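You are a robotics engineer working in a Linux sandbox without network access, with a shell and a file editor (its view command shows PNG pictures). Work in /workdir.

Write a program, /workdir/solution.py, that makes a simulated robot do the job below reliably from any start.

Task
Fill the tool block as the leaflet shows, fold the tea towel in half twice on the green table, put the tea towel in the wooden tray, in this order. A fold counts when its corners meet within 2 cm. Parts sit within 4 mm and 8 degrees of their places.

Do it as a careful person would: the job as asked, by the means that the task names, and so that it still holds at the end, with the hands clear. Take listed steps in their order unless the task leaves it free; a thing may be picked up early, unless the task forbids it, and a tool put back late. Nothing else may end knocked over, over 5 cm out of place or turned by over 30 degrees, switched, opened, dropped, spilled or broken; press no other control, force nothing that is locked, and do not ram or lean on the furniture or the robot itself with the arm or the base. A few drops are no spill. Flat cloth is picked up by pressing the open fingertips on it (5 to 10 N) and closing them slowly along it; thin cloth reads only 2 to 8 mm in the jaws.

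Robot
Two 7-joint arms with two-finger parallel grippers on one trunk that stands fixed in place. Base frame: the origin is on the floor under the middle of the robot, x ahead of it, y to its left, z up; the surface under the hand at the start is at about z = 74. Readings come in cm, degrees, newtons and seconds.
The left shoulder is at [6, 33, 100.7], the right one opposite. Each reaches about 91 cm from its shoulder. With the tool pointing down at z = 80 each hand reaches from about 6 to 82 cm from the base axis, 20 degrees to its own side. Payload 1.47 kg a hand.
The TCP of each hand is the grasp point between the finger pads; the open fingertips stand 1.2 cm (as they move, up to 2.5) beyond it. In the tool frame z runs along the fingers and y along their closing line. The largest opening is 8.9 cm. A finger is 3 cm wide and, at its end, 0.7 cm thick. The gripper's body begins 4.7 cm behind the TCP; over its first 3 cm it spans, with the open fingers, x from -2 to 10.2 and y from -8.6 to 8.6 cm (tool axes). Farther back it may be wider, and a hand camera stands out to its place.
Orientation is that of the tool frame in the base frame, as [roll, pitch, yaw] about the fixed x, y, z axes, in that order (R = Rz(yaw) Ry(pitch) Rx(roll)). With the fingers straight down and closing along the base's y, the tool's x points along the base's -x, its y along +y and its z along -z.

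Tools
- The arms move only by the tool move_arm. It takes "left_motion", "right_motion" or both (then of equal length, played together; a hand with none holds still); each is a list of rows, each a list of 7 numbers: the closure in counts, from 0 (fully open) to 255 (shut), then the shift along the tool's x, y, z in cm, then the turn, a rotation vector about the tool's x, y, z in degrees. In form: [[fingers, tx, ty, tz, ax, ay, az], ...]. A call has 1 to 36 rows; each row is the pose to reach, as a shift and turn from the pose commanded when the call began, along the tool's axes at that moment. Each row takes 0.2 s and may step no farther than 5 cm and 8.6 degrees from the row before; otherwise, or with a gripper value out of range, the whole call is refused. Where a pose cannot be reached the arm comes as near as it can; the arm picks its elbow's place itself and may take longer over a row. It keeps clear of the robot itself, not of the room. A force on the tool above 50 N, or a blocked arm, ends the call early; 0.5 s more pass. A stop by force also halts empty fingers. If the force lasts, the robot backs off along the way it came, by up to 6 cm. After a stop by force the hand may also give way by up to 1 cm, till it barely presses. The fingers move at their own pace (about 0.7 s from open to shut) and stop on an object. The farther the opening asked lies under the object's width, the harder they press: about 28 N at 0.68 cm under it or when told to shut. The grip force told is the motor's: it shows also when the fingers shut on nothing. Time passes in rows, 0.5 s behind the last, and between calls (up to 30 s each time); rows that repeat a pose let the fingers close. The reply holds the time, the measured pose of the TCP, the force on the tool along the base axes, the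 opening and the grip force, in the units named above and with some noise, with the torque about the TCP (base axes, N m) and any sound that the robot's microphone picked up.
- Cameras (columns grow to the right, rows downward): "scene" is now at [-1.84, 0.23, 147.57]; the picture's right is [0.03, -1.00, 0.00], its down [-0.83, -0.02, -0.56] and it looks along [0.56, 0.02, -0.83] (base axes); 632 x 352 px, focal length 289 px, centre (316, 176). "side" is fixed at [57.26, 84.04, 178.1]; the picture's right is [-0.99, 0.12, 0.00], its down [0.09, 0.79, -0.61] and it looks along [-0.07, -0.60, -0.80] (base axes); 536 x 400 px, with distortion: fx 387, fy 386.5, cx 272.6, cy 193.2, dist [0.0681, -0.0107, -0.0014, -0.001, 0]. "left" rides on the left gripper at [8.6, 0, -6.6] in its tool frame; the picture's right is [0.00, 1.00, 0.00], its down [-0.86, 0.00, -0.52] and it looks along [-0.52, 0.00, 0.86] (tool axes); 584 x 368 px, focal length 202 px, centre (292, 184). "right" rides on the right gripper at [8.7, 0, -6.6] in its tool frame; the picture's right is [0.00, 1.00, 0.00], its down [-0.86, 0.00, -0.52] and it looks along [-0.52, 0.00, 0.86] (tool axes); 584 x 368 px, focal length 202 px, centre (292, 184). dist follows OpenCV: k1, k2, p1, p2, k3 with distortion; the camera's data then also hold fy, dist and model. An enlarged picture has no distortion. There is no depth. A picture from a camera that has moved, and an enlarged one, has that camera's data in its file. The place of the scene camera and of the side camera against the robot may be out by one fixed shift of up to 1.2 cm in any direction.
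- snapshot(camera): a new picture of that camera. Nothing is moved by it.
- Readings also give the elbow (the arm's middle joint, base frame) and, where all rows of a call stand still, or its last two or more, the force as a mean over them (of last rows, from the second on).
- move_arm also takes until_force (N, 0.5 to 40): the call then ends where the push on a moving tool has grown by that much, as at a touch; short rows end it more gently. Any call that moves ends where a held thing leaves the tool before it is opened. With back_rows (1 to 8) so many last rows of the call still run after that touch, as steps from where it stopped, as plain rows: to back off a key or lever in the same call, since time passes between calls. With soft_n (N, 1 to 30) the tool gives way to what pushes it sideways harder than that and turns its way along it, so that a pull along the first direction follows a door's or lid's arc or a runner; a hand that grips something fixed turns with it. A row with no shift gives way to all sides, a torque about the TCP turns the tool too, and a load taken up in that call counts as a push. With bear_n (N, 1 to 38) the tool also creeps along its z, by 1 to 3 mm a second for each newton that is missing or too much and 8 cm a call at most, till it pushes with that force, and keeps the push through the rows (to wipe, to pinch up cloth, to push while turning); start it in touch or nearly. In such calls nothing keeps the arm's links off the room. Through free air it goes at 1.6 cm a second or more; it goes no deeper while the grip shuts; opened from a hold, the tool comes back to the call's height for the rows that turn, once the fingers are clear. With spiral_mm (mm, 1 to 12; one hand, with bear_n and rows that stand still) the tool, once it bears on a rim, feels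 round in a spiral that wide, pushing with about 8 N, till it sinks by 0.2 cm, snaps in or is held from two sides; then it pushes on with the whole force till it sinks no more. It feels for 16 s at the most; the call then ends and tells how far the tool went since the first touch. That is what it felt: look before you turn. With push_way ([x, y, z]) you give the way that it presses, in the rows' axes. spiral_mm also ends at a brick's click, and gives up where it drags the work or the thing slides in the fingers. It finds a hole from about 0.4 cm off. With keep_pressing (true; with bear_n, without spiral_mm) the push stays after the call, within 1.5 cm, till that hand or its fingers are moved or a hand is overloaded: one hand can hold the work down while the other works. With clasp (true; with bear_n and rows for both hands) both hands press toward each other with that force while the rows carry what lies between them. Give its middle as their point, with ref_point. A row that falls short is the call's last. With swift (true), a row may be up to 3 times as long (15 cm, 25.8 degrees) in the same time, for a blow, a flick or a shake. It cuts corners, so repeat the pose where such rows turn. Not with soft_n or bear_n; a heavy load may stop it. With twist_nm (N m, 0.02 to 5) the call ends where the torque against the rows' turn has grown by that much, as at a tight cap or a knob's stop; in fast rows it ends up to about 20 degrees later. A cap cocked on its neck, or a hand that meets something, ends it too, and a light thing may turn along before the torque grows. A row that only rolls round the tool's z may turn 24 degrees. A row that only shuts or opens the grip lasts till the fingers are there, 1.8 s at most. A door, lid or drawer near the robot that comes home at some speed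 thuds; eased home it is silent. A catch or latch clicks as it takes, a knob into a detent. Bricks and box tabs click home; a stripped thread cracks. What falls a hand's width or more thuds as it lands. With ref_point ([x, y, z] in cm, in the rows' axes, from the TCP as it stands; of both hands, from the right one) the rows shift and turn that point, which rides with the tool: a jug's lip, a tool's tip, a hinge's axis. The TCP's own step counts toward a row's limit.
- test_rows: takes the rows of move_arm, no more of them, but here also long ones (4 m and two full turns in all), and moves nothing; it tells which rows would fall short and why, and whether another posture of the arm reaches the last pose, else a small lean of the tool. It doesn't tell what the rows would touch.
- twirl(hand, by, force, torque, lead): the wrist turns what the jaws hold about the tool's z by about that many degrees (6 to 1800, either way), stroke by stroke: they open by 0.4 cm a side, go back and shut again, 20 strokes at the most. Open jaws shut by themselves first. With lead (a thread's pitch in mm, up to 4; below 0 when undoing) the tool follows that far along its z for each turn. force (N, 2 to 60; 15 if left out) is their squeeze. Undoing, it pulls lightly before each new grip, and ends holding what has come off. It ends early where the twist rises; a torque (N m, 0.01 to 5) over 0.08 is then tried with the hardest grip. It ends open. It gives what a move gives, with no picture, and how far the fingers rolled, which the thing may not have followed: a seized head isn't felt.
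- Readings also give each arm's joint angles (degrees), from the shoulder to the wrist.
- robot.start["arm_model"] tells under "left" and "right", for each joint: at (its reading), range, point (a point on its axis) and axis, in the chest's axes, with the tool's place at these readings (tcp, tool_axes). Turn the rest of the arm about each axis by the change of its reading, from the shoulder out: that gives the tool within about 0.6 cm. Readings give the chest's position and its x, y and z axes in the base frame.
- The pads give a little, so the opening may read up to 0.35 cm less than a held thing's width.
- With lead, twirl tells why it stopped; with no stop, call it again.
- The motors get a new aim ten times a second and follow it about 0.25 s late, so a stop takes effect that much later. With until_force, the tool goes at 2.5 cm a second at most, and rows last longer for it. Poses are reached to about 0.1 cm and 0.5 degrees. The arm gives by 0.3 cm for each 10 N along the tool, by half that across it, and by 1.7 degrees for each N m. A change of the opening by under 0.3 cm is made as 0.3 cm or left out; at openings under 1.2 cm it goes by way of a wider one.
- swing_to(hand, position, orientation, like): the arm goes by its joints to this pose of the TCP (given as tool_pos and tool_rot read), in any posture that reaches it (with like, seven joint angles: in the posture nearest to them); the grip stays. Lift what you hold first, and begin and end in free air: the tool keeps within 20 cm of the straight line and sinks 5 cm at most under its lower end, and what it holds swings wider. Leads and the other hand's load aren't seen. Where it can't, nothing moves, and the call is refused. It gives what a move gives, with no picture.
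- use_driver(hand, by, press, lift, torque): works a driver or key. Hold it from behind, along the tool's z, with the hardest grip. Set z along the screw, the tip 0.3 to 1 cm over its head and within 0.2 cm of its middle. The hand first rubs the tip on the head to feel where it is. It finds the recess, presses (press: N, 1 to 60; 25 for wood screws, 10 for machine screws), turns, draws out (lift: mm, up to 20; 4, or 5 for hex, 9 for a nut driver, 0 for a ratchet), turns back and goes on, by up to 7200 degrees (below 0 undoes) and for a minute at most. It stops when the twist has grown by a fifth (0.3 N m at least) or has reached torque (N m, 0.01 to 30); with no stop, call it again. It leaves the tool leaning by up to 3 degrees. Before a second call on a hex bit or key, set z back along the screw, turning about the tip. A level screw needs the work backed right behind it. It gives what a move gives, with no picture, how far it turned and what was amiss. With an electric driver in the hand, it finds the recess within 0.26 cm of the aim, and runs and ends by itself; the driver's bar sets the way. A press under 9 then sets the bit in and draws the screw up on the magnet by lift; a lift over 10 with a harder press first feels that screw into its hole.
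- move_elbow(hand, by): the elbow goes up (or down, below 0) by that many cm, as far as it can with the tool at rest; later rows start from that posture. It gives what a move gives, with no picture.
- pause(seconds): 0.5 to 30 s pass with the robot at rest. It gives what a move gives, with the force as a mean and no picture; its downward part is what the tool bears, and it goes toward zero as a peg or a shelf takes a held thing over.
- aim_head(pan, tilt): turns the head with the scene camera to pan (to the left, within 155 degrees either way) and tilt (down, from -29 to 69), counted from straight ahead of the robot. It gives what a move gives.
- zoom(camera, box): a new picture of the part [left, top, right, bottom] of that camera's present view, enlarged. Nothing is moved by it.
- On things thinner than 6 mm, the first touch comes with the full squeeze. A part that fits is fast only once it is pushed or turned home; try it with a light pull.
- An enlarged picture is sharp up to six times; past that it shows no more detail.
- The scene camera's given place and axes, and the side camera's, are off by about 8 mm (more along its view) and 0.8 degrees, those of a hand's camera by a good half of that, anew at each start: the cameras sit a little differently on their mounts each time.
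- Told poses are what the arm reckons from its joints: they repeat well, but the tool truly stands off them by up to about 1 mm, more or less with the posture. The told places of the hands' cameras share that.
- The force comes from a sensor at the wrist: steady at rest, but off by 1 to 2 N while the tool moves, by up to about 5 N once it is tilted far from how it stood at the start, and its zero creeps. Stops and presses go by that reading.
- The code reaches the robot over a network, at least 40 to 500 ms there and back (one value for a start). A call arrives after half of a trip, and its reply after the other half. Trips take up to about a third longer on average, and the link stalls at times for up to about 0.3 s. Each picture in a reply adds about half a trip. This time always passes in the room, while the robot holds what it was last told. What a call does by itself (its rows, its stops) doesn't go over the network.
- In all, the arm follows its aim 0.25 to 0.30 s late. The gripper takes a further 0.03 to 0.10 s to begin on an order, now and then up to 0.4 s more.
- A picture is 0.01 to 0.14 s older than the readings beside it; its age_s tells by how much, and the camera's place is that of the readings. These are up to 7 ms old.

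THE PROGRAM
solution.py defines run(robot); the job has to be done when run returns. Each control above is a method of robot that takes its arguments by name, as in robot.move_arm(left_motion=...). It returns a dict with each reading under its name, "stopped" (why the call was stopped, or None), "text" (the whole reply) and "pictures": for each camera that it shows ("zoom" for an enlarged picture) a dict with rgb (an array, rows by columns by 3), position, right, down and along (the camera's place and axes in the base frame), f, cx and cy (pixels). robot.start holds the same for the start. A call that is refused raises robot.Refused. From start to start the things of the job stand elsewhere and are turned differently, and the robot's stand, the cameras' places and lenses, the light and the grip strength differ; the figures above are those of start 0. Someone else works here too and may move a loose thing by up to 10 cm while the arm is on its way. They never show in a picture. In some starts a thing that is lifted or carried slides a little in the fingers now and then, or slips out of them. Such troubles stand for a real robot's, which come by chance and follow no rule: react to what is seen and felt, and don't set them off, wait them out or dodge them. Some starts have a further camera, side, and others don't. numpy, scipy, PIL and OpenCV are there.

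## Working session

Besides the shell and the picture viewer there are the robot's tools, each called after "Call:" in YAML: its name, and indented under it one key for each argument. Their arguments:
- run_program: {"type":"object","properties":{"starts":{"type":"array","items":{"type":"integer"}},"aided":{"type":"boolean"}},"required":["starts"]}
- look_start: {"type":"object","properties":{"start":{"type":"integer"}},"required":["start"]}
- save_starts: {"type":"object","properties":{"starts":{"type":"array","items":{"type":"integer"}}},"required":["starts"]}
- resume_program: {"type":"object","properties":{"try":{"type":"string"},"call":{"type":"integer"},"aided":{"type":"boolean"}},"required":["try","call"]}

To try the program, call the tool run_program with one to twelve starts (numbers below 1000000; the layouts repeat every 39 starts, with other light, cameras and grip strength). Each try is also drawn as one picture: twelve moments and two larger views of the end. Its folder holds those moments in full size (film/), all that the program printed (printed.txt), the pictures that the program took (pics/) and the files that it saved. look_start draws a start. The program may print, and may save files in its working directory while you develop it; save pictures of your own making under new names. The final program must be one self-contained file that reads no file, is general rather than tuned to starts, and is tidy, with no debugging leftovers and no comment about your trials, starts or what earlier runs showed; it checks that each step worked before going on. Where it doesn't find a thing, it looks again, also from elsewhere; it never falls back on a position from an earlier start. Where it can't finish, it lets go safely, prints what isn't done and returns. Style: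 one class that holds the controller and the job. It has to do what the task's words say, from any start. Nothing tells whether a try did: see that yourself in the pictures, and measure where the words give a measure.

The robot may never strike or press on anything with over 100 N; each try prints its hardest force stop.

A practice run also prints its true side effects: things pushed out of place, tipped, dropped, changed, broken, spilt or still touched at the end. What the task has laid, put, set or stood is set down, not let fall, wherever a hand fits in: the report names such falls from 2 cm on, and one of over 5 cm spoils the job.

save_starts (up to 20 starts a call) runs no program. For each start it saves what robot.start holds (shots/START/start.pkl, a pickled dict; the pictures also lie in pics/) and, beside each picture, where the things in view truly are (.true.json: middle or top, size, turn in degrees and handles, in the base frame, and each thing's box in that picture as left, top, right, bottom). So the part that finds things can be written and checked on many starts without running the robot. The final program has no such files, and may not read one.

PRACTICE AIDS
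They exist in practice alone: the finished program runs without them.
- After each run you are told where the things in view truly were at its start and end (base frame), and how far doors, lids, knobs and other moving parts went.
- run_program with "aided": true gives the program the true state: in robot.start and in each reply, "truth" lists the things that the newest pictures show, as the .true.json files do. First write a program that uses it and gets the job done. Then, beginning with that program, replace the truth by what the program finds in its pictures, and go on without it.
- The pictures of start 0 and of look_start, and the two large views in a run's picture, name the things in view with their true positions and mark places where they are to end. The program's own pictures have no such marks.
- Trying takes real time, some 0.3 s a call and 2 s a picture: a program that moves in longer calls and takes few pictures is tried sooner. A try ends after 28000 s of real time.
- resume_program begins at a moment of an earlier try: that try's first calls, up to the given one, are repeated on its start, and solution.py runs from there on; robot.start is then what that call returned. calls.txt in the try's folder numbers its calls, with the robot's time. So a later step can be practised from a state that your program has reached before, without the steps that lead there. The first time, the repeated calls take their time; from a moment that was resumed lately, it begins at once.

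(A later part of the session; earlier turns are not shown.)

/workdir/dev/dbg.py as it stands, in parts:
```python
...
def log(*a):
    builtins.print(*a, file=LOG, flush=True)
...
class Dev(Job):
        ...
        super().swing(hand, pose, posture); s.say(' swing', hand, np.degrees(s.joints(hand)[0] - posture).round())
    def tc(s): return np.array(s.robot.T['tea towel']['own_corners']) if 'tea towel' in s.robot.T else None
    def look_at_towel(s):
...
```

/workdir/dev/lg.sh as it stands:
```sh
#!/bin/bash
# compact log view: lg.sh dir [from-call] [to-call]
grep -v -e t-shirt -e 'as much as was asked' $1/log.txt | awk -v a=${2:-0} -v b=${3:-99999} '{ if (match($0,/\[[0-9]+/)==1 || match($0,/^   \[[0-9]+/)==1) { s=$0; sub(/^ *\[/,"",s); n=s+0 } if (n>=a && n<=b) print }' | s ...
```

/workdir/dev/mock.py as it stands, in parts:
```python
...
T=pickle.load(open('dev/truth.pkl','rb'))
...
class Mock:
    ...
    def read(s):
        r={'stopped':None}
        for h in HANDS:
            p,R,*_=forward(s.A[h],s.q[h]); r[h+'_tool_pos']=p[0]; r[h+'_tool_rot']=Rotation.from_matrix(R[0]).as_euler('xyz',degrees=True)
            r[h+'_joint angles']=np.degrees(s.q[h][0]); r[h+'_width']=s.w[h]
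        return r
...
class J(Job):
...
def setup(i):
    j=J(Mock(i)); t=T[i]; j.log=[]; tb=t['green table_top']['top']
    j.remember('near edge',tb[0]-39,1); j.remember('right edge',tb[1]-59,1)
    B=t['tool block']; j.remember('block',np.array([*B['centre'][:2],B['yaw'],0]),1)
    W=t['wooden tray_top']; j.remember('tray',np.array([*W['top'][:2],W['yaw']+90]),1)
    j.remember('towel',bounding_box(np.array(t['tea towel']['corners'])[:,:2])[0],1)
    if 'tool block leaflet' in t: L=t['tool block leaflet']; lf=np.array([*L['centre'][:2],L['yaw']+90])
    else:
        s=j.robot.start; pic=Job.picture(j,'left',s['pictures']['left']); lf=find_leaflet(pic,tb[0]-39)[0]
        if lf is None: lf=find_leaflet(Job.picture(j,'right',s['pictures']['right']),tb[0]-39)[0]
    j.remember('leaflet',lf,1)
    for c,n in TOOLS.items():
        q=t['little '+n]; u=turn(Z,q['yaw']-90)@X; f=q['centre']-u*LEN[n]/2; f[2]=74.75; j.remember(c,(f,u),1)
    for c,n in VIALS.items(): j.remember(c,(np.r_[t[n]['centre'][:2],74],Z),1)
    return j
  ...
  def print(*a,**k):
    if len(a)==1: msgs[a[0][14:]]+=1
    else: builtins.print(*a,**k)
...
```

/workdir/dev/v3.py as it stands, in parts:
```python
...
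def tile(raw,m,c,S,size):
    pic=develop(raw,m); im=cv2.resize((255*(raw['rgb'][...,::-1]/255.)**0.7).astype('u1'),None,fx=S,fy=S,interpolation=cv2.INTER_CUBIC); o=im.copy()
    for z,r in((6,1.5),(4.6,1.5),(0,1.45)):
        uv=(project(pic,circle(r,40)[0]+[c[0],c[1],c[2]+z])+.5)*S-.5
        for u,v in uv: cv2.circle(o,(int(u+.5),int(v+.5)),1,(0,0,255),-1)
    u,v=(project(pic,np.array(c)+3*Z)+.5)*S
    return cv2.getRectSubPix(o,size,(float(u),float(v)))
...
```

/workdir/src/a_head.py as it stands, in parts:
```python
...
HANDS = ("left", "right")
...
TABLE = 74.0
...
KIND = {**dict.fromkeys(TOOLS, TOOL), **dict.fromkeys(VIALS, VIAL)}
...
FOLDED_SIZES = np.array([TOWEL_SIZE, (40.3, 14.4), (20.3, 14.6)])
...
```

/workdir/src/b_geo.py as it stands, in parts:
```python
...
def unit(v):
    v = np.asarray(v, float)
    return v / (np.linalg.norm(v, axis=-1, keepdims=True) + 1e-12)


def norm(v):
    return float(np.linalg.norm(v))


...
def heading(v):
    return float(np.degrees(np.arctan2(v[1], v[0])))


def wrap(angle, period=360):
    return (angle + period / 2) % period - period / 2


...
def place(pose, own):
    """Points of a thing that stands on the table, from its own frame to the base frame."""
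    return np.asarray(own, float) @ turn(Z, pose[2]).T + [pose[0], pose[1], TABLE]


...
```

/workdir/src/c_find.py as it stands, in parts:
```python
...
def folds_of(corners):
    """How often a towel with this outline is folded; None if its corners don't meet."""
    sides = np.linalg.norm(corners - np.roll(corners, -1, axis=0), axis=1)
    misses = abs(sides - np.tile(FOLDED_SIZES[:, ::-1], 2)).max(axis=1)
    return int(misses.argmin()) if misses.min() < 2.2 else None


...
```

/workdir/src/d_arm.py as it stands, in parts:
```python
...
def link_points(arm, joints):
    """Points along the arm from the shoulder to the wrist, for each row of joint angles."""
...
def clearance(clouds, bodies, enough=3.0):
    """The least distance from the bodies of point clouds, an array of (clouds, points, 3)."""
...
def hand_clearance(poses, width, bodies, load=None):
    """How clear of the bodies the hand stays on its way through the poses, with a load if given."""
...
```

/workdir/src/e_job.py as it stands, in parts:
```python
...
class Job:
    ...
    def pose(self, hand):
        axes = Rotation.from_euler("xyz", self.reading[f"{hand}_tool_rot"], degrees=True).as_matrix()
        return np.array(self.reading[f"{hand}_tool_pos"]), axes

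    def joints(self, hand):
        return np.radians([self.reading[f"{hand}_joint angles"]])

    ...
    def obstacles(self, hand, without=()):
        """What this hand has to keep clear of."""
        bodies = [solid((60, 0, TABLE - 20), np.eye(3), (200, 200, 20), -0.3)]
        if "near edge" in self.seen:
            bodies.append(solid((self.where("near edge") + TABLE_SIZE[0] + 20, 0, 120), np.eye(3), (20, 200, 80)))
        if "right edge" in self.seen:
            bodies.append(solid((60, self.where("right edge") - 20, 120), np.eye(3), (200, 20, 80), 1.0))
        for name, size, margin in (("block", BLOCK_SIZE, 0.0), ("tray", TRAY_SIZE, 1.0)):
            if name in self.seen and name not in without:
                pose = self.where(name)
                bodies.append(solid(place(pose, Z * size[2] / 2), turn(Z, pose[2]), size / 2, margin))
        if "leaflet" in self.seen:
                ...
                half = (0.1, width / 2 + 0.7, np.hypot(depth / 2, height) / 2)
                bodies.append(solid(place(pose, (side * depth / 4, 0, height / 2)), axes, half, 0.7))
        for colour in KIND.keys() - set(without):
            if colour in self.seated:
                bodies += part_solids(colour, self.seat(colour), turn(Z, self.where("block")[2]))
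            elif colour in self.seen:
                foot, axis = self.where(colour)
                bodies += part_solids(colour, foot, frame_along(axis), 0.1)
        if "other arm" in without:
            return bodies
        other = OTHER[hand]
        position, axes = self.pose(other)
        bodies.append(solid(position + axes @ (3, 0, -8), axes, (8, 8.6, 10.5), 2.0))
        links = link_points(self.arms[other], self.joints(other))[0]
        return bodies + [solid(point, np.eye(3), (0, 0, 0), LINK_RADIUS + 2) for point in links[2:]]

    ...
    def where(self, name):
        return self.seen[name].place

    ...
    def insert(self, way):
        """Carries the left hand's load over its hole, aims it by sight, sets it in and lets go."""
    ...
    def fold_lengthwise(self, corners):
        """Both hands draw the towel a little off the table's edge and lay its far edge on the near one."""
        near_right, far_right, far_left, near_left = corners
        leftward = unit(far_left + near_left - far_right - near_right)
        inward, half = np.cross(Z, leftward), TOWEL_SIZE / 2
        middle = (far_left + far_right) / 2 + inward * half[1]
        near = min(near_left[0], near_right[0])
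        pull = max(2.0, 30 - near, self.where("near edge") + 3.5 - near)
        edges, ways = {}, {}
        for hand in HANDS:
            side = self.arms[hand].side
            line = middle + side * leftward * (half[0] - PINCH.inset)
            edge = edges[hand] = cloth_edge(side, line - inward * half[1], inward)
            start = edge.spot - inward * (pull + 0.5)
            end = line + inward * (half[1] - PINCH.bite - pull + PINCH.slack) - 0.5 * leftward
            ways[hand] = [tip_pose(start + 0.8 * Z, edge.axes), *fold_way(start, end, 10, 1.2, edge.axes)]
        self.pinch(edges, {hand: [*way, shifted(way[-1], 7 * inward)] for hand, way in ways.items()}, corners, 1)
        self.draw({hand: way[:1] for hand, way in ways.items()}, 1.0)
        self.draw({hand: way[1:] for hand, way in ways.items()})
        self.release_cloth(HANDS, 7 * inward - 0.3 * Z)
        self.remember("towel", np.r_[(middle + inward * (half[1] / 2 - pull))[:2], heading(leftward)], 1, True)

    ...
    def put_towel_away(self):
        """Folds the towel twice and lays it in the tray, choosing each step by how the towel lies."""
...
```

```bash
cd /workdir && for i in 0 3 4 11 31 36; do echo == $i; dev/lg.sh runs/020_start$i | grep -v swing | cut -c1-220; done
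```

```text
== 0
[8] towel folds 0 sides [28.3 39.8 28.3 40.] err [-.3 .3 -.1 .5 . . -.1 .]
[9] pinch [] [5.48, .0]
!! Trying again: the left hand has no clear way.
[15] towel folds 0 sides [28.3 39.8 28.3 40.] err [-.3 .3 -.1 .5 . . -.1 .]
[16] pinch [] [5.48, .0]
!! Trying again: the left hand has no clear way.
[22] towel folds 0 sides [28.3 39.8 28.3 40.] err [-.3 .3 -.1 .5 . . -.1 .]
[23] pinch [] [5.48, .0]
!! Trying again: the left hand has no clear way.
[29] towel folds 0 sides [28.3 39.8 28.3 40.] err [-.3 .3 -.1 .5 . . -.1 .]
[30] pinch [] [5.48, .0]
!! Trying again: the left hand has no clear way.
[36] towel folds 0 sides [28.3 39.8 28.3 40.] err [-.3 .3 -.1 .5 . . -.1 .]
[37] pinch [] [5.48, .0]
!! Trying again: the left hand has no clear way.
[43] towel folds 0 sides [28.3 39.8 28.3 39.8] err [-.3 .3 -.1 .5 . . -.1 -.2]
[44] pinch [] [5.48, .0]
!! Trying again: the left hand has no clear way.
[50] towel folds 0 sides [28. 39.8 28.3 40.] err [-. .3 -.1 .5 . .1 -.2 .]
[51] pinch [] [5.48, .0]
!! Trying again: the left hand has no clear way.
[57] towel folds 0 sides [28.3 39.8 28.3 40.] err [-.3 .3 -.1 .5 . . -.1 .]
[58] pinch [] [5.48, .0]
!! Trying again: the left hand has no clear way.
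[64] towel folds 0 sides [28.3 39.8 28.3 40.] err [-.3 .3 -.1 .5 . . -.1 .]
[65] pinch [] [5.48, .0]
!! Trying again: the left hand has no clear way.
Traceback (most recent call last):
 File "solution.py", line 1750, in run
 MAIN(job)
 ~~~~^^^^^
 File "solution.py", line 1766, in MAIN
 s.put_towel_away()
 ~~~~~~~~~~~~~~~~^^
 File "solution.py", line 1626, in put_towel_away
 raise RuntimeError("the towel isn't folded and in the tray")
RuntimeError: the towel isn't folded and in the tray

[67] END real 106 cpu 10
== 3
[8] towel folds 0 sides [28.3 40. 28.3 39.6] err [. .3 .1 -.2 .5 -.4 .3 -.3]
[9] pinch [] [5.47, .0]
!! Trying again: the left hand has no clear way.
[15] towel folds 0 sides [28.3 39.8 28.3 39.6] err [. .3 .1 -.2 .5 -.6 .3 -.3]
[16] pinch [] [5.47, .0]
!! Trying again: the left hand has no clear way.
[22] towel folds 0 sides [28.3 39.8 28.3 39.6] err [. .3 .1 -.2 .5 -.6 .3 -.3]
[23] pinch [] [5.47, .0]
!! Trying again: the left hand has no clear way.
[29] towel folds 0 sides [28.3 39.8 28.3 39.6] err [. .3 .1 -.2 .5 -.6 .3 -.3]
[30] pinch [] [5.47, .0]
!! Trying again: the left hand has no clear way.
[36] towel folds 0 sides [28.3 39.8 28.3 39.6] err [. .3 .1 -.2 .5 -.6 .3 -.3]
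[37] pinch [] [5.47, .0]
!! Trying again: the left hand has no clear way.
[43] towel folds 0 sides [28.3 39.8 28.3 39.6] err [. .3 .1 -.2 .5 -.6 .3 -.3]
[44] pinch [] [5.47, .0]
!! Trying again: the left hand has no clear way.
[50] towel folds 0 sides [28. 39.8 28. 39.6] err [. .3 -.1 -.2 .2 -.6 .3 -.3]
[51] pinch [] [5.47, .0]
!! Trying again: the left hand has no clear way.
[57] towel folds 0 sides [28.3 39.8 28. 39.6] err [. .3 .1 -.2 .2 -.6 .3 -.3]
[58] pinch [] [5.47, .0]
!! Trying again: the left hand has no clear way.
[64] towel folds 0 sides [28.3 39.8 28.3 39.6] err [. .3 .1 -.2 .5 -.6 .3 -.3]
[65] pinch [] [5.47, .0]
!! Trying again: the left hand has no clear way.
Traceback (most recent call last):
 File "solution.py", line 1750, in run
 MAIN(job)
 ~~~~^^^^^
 File "solution.py", line 1766, in MAIN
 s.put_towel_away()
 ~~~~~~~~~~~~~~~~^^
 File "solution.py", line 1626, in put_towel_away
 raise RuntimeError("the towel isn't folded and in the tray")
RuntimeError: the towel isn't folded and in the tray

[67] END real 105 cpu 11
== 4
[6] towel folds 0 sides [28.3 39.8 28. 39.8] err [-.1 .2 -. .1 .2 -.4 .3 -.3]
[7] pinch [] [5.47, .0]
!! Trying again: the left hand has no clear way.
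[13] towel folds 0 sides [28.3 39.8 28. 39.8] err [-.1 .2 -. .1 .2 -.4 .3 -.3]
[14] pinch [] [5.47, .0]
!! Trying again: the left hand has no clear way.
[20] towel folds 0 sides [28.3 39.8 28. 39.8] err [-.1 .2 -. .1 .2 -.4 .3 -.3]
[21] pinch [] [5.47, .0]
!! Trying again: the left hand has no clear way.
[27] towel folds 0 sides [28.3 39.8 28. 39.8] err [-.1 .2 -. .1 .2 -.4 .3 -.3]
[28] pinch [] [5.47, .0]
!! Trying again: the left hand has no clear way.
[34] towel folds 0 sides [28. 39.8 28. 39.8] err [-.1 .2 -.3 .1 .2 -.4 .3 -.3]
[35] pinch [] [5.47, .0]
!! Trying again: the left hand has no clear way.
[41] towel folds 0 sides [28. 39.8 28. 39.8] err [-.1 .2 -.3 .1 .2 -.4 .3 -.3]
[42] pinch [] [5.47, .0]
!! Trying again: the left hand has no clear way.
[48] towel folds 0 sides [28.3 39.8 28. 39.8] err [-.1 .2 -. .1 .2 -.4 .3 -.3]
[49] pinch [] [5.47, .0]
!! Trying again: the left hand has no clear way.
[55] towel folds 0 sides [28. 39.8 28. 39.8] err [.2 .2 -. .1 .2 -.4 .3 -.3]
[56] pinch [] [5.47, .0]
!! Trying again: the left hand has no clear way.
[62] towel folds 0 sides [28.3 39.8 28. 39.8] err [-.1 .2 -. .1 .2 -.4 .3 -.3]
[63] pinch [] [5.47, .0]
!! Trying again: the left hand has no clear way.
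Traceback (most recent call last):
 File "solution.py", line 1750, in run
 MAIN(job)
 ~~~~^^^^^
 File "solution.py", line 1766, in MAIN
 s.put_towel_away()
 ~~~~~~~~~~~~~~~~^^
 File "solution.py", line 1626, in put_towel_away
 raise RuntimeError("the towel isn't folded and in the tray")
RuntimeError: the towel isn't folded and in the tray

[65] END real 118 cpu 12
== 11
[8] towel folds 0 sides [28.3 39.8 28.3 39.8] err [-. .4 .1 .2 .2 -.2 .1 -.2]
[9] pinch [] [5.48, .0]
!! Trying again: the left hand has no clear way.
[15] towel folds 0 sides [28. 39.8 28.3 39.8] err [-. .4 -.1 .2 .2 -.2 .1 -.2]
[16] pinch [] [5.48, .0]
!! Trying again: the left hand has no clear way.
[22] towel folds 0 sides [28.3 39.8 28.3 39.8] err [-. .4 .1 .2 .2 -.2 .1 -.2]
[23] pinch [] [5.48, .0]
!! Trying again: the left hand has no clear way.
[29] towel folds 0 sides [28.2 40. 28.3 39.8] err [-. .4 .1 .2 .2 . .1 -.2]
[30] pinch [] [5.48, .0]
!! Trying again: the left hand has no clear way.
[36] towel folds 0 sides [28.3 39.8 28.3 39.8] err [-. .4 .1 .2 .2 -.2 .1 -.2]
[37] pinch [] [5.48, .0]
!! Trying again: the left hand has no clear way.
[43] towel folds 0 sides [28.3 39.8 28.3 39.8] err [-. .4 .1 .2 .2 -.2 .1 -.2]
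[44] pinch [] [5.48, .0]
!! Trying again: the left hand has no clear way.
[50] towel folds 0 sides [28. 39.8 28.3 39.8] err [-. .4 -.1 .2 .2 -.2 .1 -.2]
[51] pinch [] [5.48, .0]
!! Trying again: the left hand has no clear way.
[57] towel folds 0 sides [28.3 39.8 28.3 39.8] err [-. .4 .1 .2 .2 -.2 .1 -.2]
[58] pinch [] [5.48, .0]
!! Trying again: the left hand has no clear way.
[64] towel folds 0 sides [28.2 39.8 28.3 39.8] err [-. .4 .1 .2 .2 -.2 .1 -.2]
[65] pinch [] [5.48, .0]
!! Trying again: the left hand has no clear way.
Traceback (most recent call last):
 File "solution.py", line 1750, in run
 MAIN(job)
 ~~~~^^^^^
 File "solution.py", line 1766, in MAIN
 s.put_towel_away()
 ~~~~~~~~~~~~~~~~^^
 File "solution.py", line 1626, in put_towel_away
 raise RuntimeError("the towel isn't folded and in the tray")
RuntimeError: the towel isn't folded and in the tray

[67] END real 116 cpu 12
== 31
[8] towel folds 0 sides [28.1 39.8 28. 40.] err [-.5 .2 -.4 .1 .1 -.4 .2 -.1]
[9] pinch [] [5.47, .0]
!! Trying again: the left hand has no clear way.
[15] towel folds 0 sides [28.3 39.8 28. 40.] err [-.5 .2 -.2 .1 .1 -.4 .2 -.1]
[16] pinch [] [5.47, .0]
!! Trying again: the left hand has no clear way.
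[22] towel folds 0 sides [28.3 39.8 28.3 40.] err [-.5 .2 -.2 .1 .1 -.4 -. -.1]
[23] pinch [] [5.47, .0]
!! Trying again: the left hand has no clear way.
[29] towel folds 0 sides [28.3 39.8 28.2 40.] err [-.5 .1 -.2 .1 .1 -.4 -. -.1]
[30] pinch [] [5.47, .0]
!! Trying again: the left hand has no clear way.
[36] towel folds 0 sides [28.3 39.8 28. 40.] err [-.5 .2 -.2 .1 .1 -.4 .2 -.1]
[37] pinch [] [5.47, .0]
!! Trying again: the left hand has no clear way.
[43] towel folds 0 sides [28.3 39.8 28. 40.] err [-.5 .2 -.2 .1 .1 -.4 .2 -.1]
[44] pinch [] [5.47, .0]
!! Trying again: the left hand has no clear way.
[50] towel folds 0 sides [28.3 39.8 28.3 40.] err [-.5 .2 -.2 .1 .1 -.4 -.1 -.1]
[51] pinch [] [5.47, .0]
!! Trying again: the left hand has no clear way.
[57] towel folds 0 sides [28.3 39.8 28.3 40.] err [-.5 .2 -.2 .1 .1 -.4 -. -.1]
[58] pinch [] [5.47, .0]
!! Trying again: the left hand has no clear way.
[64] towel folds 0 sides [28.3 39.8 28.3 40.] err [-.5 .2 -.2 .1 .1 -.4 -.1 -.2]
[65] pinch [] [5.47, .0]
!! Trying again: the left hand has no clear way.
Traceback (most recent call last):
 File "solution.py", line 1750, in run
 MAIN(job)
 ~~~~^^^^^
 File "solution.py", line 1766, in MAIN
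 s.put_towel_away()
 ~~~~~~~~~~~~~~~~^^
 File "solution.py", line 1626, in put_towel_away
 raise RuntimeError("the towel isn't folded and in the tray")
RuntimeError: the towel isn't folded and in the tray

[67] END real 106 cpu 12
== 36
[6] towel folds 0 sides [28.5 40. 28.3 39.8] err [.3 .5 .6 .4 .4 .2 .3 -.1]
[7] pinch [] [5.47, .0]
!! Trying again: the left hand has no clear way.
[13] towel folds 0 sides [28.3 40. 28.3 39.8] err [.3 .5 .3 .4 .4 .2 .3 -.1]
[14] pinch [] [5.47, .0]
!! Trying again: the left hand has no clear way.
[20] towel folds 0 sides [28.3 40. 28.3 39.8] err [.3 .5 .3 .4 .4 .2 .3 -.1]
[21] pinch [] [5.47, .0]
!! Trying again: the left hand has no clear way.
[27] towel folds 0 sides [28.3 40. 28.3 39.8] err [.3 .5 .3 .4 .4 .2 .3 -.1]
[28] pinch [] [5.47, .0]
!! Trying again: the left hand has no clear way.
[34] towel folds 0 sides [28.5 40. 28.3 39.8] err [.3 .5 .6 .4 .4 .2 .3 -.1]
[35] pinch [] [5.47, .0]
!! Trying again: the left hand has no clear way.
[41] towel folds 0 sides [28.5 40. 28.3 39.8] err [.3 .5 .6 .4 .4 .2 .3 -.1]
[42] pinch [] [5.47, .0]
!! Trying again: the left hand has no clear way.
[48] towel folds 0 sides [28.3 40. 28.3 39.8] err [.3 .5 .3 .4 .4 .2 .3 -.1]
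[49] pinch [] [5.47, .0]
!! Trying again: the left hand has no clear way.
[55] towel folds 0 sides [28.3 40. 28.3 39.8] err [.3 .5 .3 .4 .4 .2 .3 -.1]
[56] pinch [] [5.47, .0]
!! Trying again: the left hand has no clear way.
[62] towel folds 0 sides [28.2 40. 28.3 39.8] err [.3 .4 .3 .4 .4 .2 .3 -.1]
[63] pinch [] [5.47, .0]
!! Trying again: the left hand has no clear way.
Traceback (most recent call last):
 File "solution.py", line 1750, in run
 MAIN(job)
 ~~~~^^^^^
 File "solution.py", line 1766, in MAIN
 s.put_towel_away()
 ~~~~~~~~~~~~~~~~^^
 File "solution.py", line 1626, in put_towel_away
 raise RuntimeError("the towel isn't folded and in the tray")
RuntimeError: the towel isn't folded and in the tray

[65] END real 106 cpu 10
```

```bash
cd /workdir && export OMP_NUM_THREADS=1 OPENBLAS_NUM_THREADS=1 && python - <<'E'
s=open('src/e_job.py').read()
s=s.replace('''        for hand in HANDS:
            side = self.arms[hand].side
            line''','''        for hand in ("right", "left"):
            side = self.arms[hand].side
            line''')
open('src/e_job.py','w').write(s)
E
sed -n 60,80p dev/mock.py; cat > dev/mock2.py <<'E'
# kinematic check of the towel phase
import sys; sys.path.insert(0,'dev')
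import mock; from mock import *
mock.towel_lies_at=lambda *a: True
mock.find_towel=lambda *a: (None,0)
mock.towel_corners=lambda *a: CUR[0]
CUR=[None]
class K(J):
    def note_tray(s,*a): pass
    def wrench(s,h): return np.zeros((2,3))
    def load_share(s,*a): return -.35
    def width(s,h): return max(s.reading[h+'_width'],.3)
    def send(s,paths,**k):
        r=super().send(paths)
        B=s.obstacles('right',['other arm','tray'])[1:]
        for h,p in paths.items():
            if norm(s.pose(h)[0]-p[-1][0])>.3: s.log.append(f'SHORT{h[0]}')
            s.near=min(s.near,min(norm((q[0]-s.arms[h].points[0])[:2]) for q in p))
            s.clear=min(s.clear,clearance(link_points(s.arms[h],s.joints(h)),B,20)-7); s.hclear=min(s.hclear,hand_clearance(p[::3]+p[-1:],s.width(h),B))
        return r
    near=clear=hclear=99
    def fold_lengthwise(s,c):
        super().fold_lengthwise(c); u=unit(c[0]-c[1]); near=c[[0,3],0].min(); pull=max(2,30-near,s.where('near edge')+3.5-near)-.9
        c=c-pull*u; c[1]=c[0]-14.4*u; c[2]=c[3]-14.4*u; CUR[0]=c; s.log.append(f'f1 {s.robot.low:.0f}'); s.robot.low=99
    def fold_across(s,c):
        super().fold_across(c); u=unit(c[0]-c[3]); c=c.copy(); c[2]=c[1]-20*u; c[3]=c[0]-20*u; CUR[0]=c; s.log.append(f'f2 {s.robot.low:.0f}'); s.robot.low=99
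    def lay_in_tray(s,c):
        super().lay_in_tray(c); t=s.where('tray').copy(); t[2]=wrap(t[2],180); CUR[0]=place(t,[(-10,-7,0),(10,-7,0),(10,7,0),(-10,7,0)]); s.log.append(f'tr {s.robot.low:.0f}')
mock.J=K
for i in map(int,sys.argv[1:]):
    j=setup(i); j.seated=set(KIND); [j.seen.pop(c,None) for c in KIND]
    CUR[0]=np.array(T[i]['tea towel']['own_corners'])*(1,1,0)+TABLE*Z
    msgs=[]; mock.print=lambda m: msgs.append(m[14:60])
    try: j.put_towel_away(); ok='ok'
    except RuntimeError as e: ok='FAIL'
    print(i,ok,*j.log[:8],'sw',j.robot.swings,f'near {j.near:.0f} clear {j.clear:.1f} {j.hclear:.1f}',set(msgs) or '',flush=True)
E
(python dev/mock2.py $(seq 0 19) > /tmp/a.txt 2>&1 & python dev/mock2.py $(seq 20 38) > /tmp/b.txt 2>&1; wait; cat /tmp/a.txt /tmp/b.txt | tail -45)
```

```text
    for c,n in TOOLS.items():
        q=t['little '+n]; u=turn(Z,q['yaw']-90)@X; f=q['centre']-u*LEN[n]/2; f[2]=74.75; j.remember(c,(f,u),1)
    for c,n in VIALS.items(): j.remember(c,(np.r_[t[n]['centre'][:2],74],Z),1)
    return j
def boom(*a): raise TimeoutError
signal.signal(signal.SIGALRM,boom)
import itertools,collections,builtins
msgs=collections.Counter()
if __name__=='__main__':
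  def print(*a,**k):
    if len(a)==1: msgs[a[0][14:]]+=1
    else: builtins.print(*a,**k)
  for i in map(int,sys.argv[1:]):
    j=setup(i); t0=time.time(); signal.alarm(90); msgs.clear()
    try: j.survey(4); j.fill_block(); res='ok'
    except Exception as e: res='FAIL '+(str(e) if isinstance(e,RuntimeError) else repr(e)+' '+'>'.join(f.name for f in traceback.extract_tb(e.__traceback__)))
    print(i,res,f'sim {j.robot.t:.0f} cpu {time.time()-t0:.0f} sw {j.robot.swings} ease {j.robot.low:.0f}',' '.join(k for k,_ in itertools.groupby(j.log))[:200],dict(msgs),flush=True)
0 FAIL f1 78 f2 71 tr 79 sw 1 near 25 clear 7.1 3.0 {'the towel lies askew.'}
1 FAIL f1 75 f2 74 tr 82 sw 1 near 26 clear 1.9 3.0 {'the towel lies askew.'}
2 FAIL f1 65 f2 73 tr 65 sw 2 near 28 clear 4.1 3.0 {'the towel lies askew.'}
3 FAIL f1 75 f2 60 tr 80 sw 1 near 24 clear 5.8 3.0 {'the towel lies askew.'}
4 FAIL f1 67 f2 49 tr 50 sw 1 near 22 clear -1.2 3.0 {'the towel lies askew.'}
5 FAIL f1 53 f2 72 tr 77 sw 1 near 24 clear 0.9 3.0 {'the towel lies askew.'}
6 FAIL f1 67 f2 67 tr 76 sw 0 near 21 clear 8.2 3.0 {'the towel lies askew.'}
7 FAIL f1 72 f2 77 tr 79 sw 1 near 24 clear 2.1 3.0 {'the towel lies askew.'}
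8 FAIL f1 72 f2 76 tr 81 sw 1 near 25 clear 3.1 3.0 {'the towel lies askew.'}
9 FAIL f1 74 f2 72 tr 81 sw 1 near 25 clear 7.0 3.0 {'the towel lies askew.'}
10 FAIL f1 53 f2 62 tr 75 sw 1 near 22 clear 7.9 3.0 {'the towel lies askew.'}
11 FAIL f1 66 f2 60 tr 61 sw 1 near 25 clear 0.8 3.0 {'the towel lies askew.'}
12 FAIL f1 74 f2 58 tr 76 sw 1 near 23 clear 4.0 3.0 {'the towel lies askew.'}
13 FAIL f1 79 f2 75 tr 83 sw 1 near 26 clear 5.0 3.0 {'the towel lies askew.'}
14 FAIL f1 58 f2 63 tr 75 sw 2 near 23 clear 0.2 3.0 {'the towel lies askew.'}
15 FAIL f1 76 f2 74 tr 81 sw 1 near 25 clear 6.4 3.0 {'the towel lies askew.'}
16 FAIL f1 59 f2 52 tr 75 sw 1 near 29 clear 5.6 3.0 {'the towel lies askew.'}
17 FAIL f1 49 f2 75 tr 80 sw 1 near 25 clear 4.8 3.0 {'the towel lies askew.'}
18 FAIL f1 72 f2 72 tr 81 sw 0 near 25 clear 2.9 3.0 {'the towel lies askew.'}
19 FAIL f1 73 f2 70 tr 76 sw 1 near 22 clear 6.0 3.0 {'the towel lies askew.'}
20 FAIL f1 54 f2 70 tr 74 sw 1 near 24 clear 3.1 1.1 {'the towel lies askew.'}
21 FAIL f1 69 f2 62 tr 78 sw 1 near 24 clear 4.7 3.0 {'the towel lies askew.'}
22 FAIL f1 67 f2 68 tr 67 sw 2 near 27 clear 4.2 3.0 {'the towel lies askew.'}
23 FAIL f1 72 f2 67 tr 80 sw 0 near 22 clear 3.8 3.0 {'the towel lies askew.'}
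24 FAIL f1 72 f2 56 tr 74 sw 1 near 22 clear 7.3 3.0 {'the towel lies askew.'}
25 FAIL f1 74 f2 59 tr 81 sw 2 near 27 clear -2.1 -0.7 {'the towel lies askew.'}
26 FAIL f1 64 f2 61 tr 72 sw 1 near 20 clear 6.3 3.0 {'the towel lies askew.'}
27 FAIL f1 77 f2 75 tr 82 sw 1 near 26 clear 2.5 3.0 {'the towel lies askew.'}
28 FAIL f1 70 f2 70 tr 83 sw 0 near 26 clear 4.1 1.6 {'the towel lies askew.'}
29 FAIL f1 72 f2 63 tr 70 sw 0 near 24 clear 6.3 3.0 {'the towel lies askew.'}
30 FAIL f1 77 f2 75 tr 84 sw 1 near 25 clear 3.0 3.0 {'the towel lies askew.'}
31 FAIL f1 71 f2 58 tr 75 sw 0 near 22 clear 10.2 3.0 {'the towel lies askew.'}
32 FAIL f1 68 f2 75 tr 66 sw 2 near 28 clear 4.1 3.0 {'the towel lies askew.'}
33 FAIL f1 73 f2 74 tr 84 sw 1 near 24 clear 3.7 3.0 {'the towel lies askew.'}
34 FAIL f1 74 f2 49 tr 78 sw 2 near 28 clear 7.2 3.0 {'the towel lies askew.'}
35 FAIL f1 63 f2 56 tr 57 sw 0 near 28 clear 1.8 3.0 {'the towel lies askew.'}
36 FAIL f1 72 f2 70 tr 66 sw 1 near 25 clear 1.3 3.0 {'the towel lies askew.'}
37 FAIL f1 74 f2 66 tr 62 sw 0 near 25 clear 1.5 3.0 {'the towel lies askew.'}
38 FAIL f1 59 f2 75 tr 79 sw 1 near 25 clear 1.4 3.0 {'the towel lies askew.'}
```

```bash
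cd /workdir && export OMP_NUM_THREADS=1 OPENBLAS_NUM_THREADS=1 && python - <<'E'
s=open('src/c_find.py').read()
s=s.replace('''    misses = abs(sides - np.tile(FOLDED_SIZES[:, ::-1], 2)).max(axis=1)
''','''    misses = abs(np.roll(sides, int(sides[0] < sides[1])) - np.tile(FOLDED_SIZES, 2)).max(axis=1)
''')
open('src/c_find.py','w').write(s)
s=open('dev/mock2.py').read()
s=s.replace("        return r\n    near=","""            if V:
                L=link_points(s.arms[h],s.joints(h)); c=[clearance(L,[b],20)-7 for b in B]; hc=[hand_clearance(p,s.width(h),[b]) for b in B]
                if min(c)<1 or min(hc)<1: builtins.print('   ',s.log[-1:],h,s.pose(h)[0],round(heading(s.pose(h)[1]@Y)-90),'link',np.argmin(c),round(min(c),1),B[np.argmin(c)].centre,'hand',round(min(hc),1),B[np.argmin(hc)].centre)
        return r
    near=""").replace("CUR=[None]","CUR=[None]; import os; V=os.environ.get('V')")
open('dev/mock2.py','w').write(s)
E
V=1 python dev/mock2.py 4 25 14 5 11
```

```text
    ['f1 67'] right [ 35.5 -32.8  77.9] 1 link 1 0.9 [ 60. -84. 120.] hand 3.0 [120.5   0.  120. ]
    ['f1 67'] right [ 35.5 -32.8  92. ] 1 link 1 -1.2 [ 60. -84. 120.] hand 3.0 [120.5   0.  120. ]
    ['f2 49'] right [ 35.5 -32.8  92. ] 1 link 1 -1.2 [ 60. -84. 120.] hand 3.0 [120.5   0.  120. ]
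4 ok f1 67 f2 49 tr 50 sw 1 near 22 clear -1.2 3.0 
    [] right [ 31.2 -48.1 108.7] 0 link 1 -2.1 [ 60. -74. 120.] hand -0.7 [ 60. -74. 120.]
25 ok f1 74 f2 59 tr 81 sw 2 near 27 clear -2.1 -0.7 
    ['f1 58'] right [ 36.9 -36.9  77.9] -1 link 1 0.2 [ 60. -89. 120.] hand 3.0 [125.5   0.  120. ]
14 ok f1 58 f2 63 tr 75 sw 2 near 23 clear 0.2 3.0 
    [] right [ 27.3 -22.4  92. ] -92 link 1 0.9 [ 60. -84. 120.] hand 3.0 [125.5   0.  120. ]
    ['f1 53'] right [ 27.3 -22.4  92. ] -92 link 1 0.9 [ 60. -84. 120.] hand 3.0 [125.5   0.  120. ]
5 ok f1 53 f2 72 tr 77 sw 1 near 24 clear 0.9 3.0 
    ['tr 61'] right [ 41.1 -30.  101. ] 0 link 1 0.8 [ 60. -79. 120.] hand 3.0 [125.5   0.  120. ]
11 ok f1 66 f2 60 tr 61 sw 1 near 25 clear 0.8 3.0 
```

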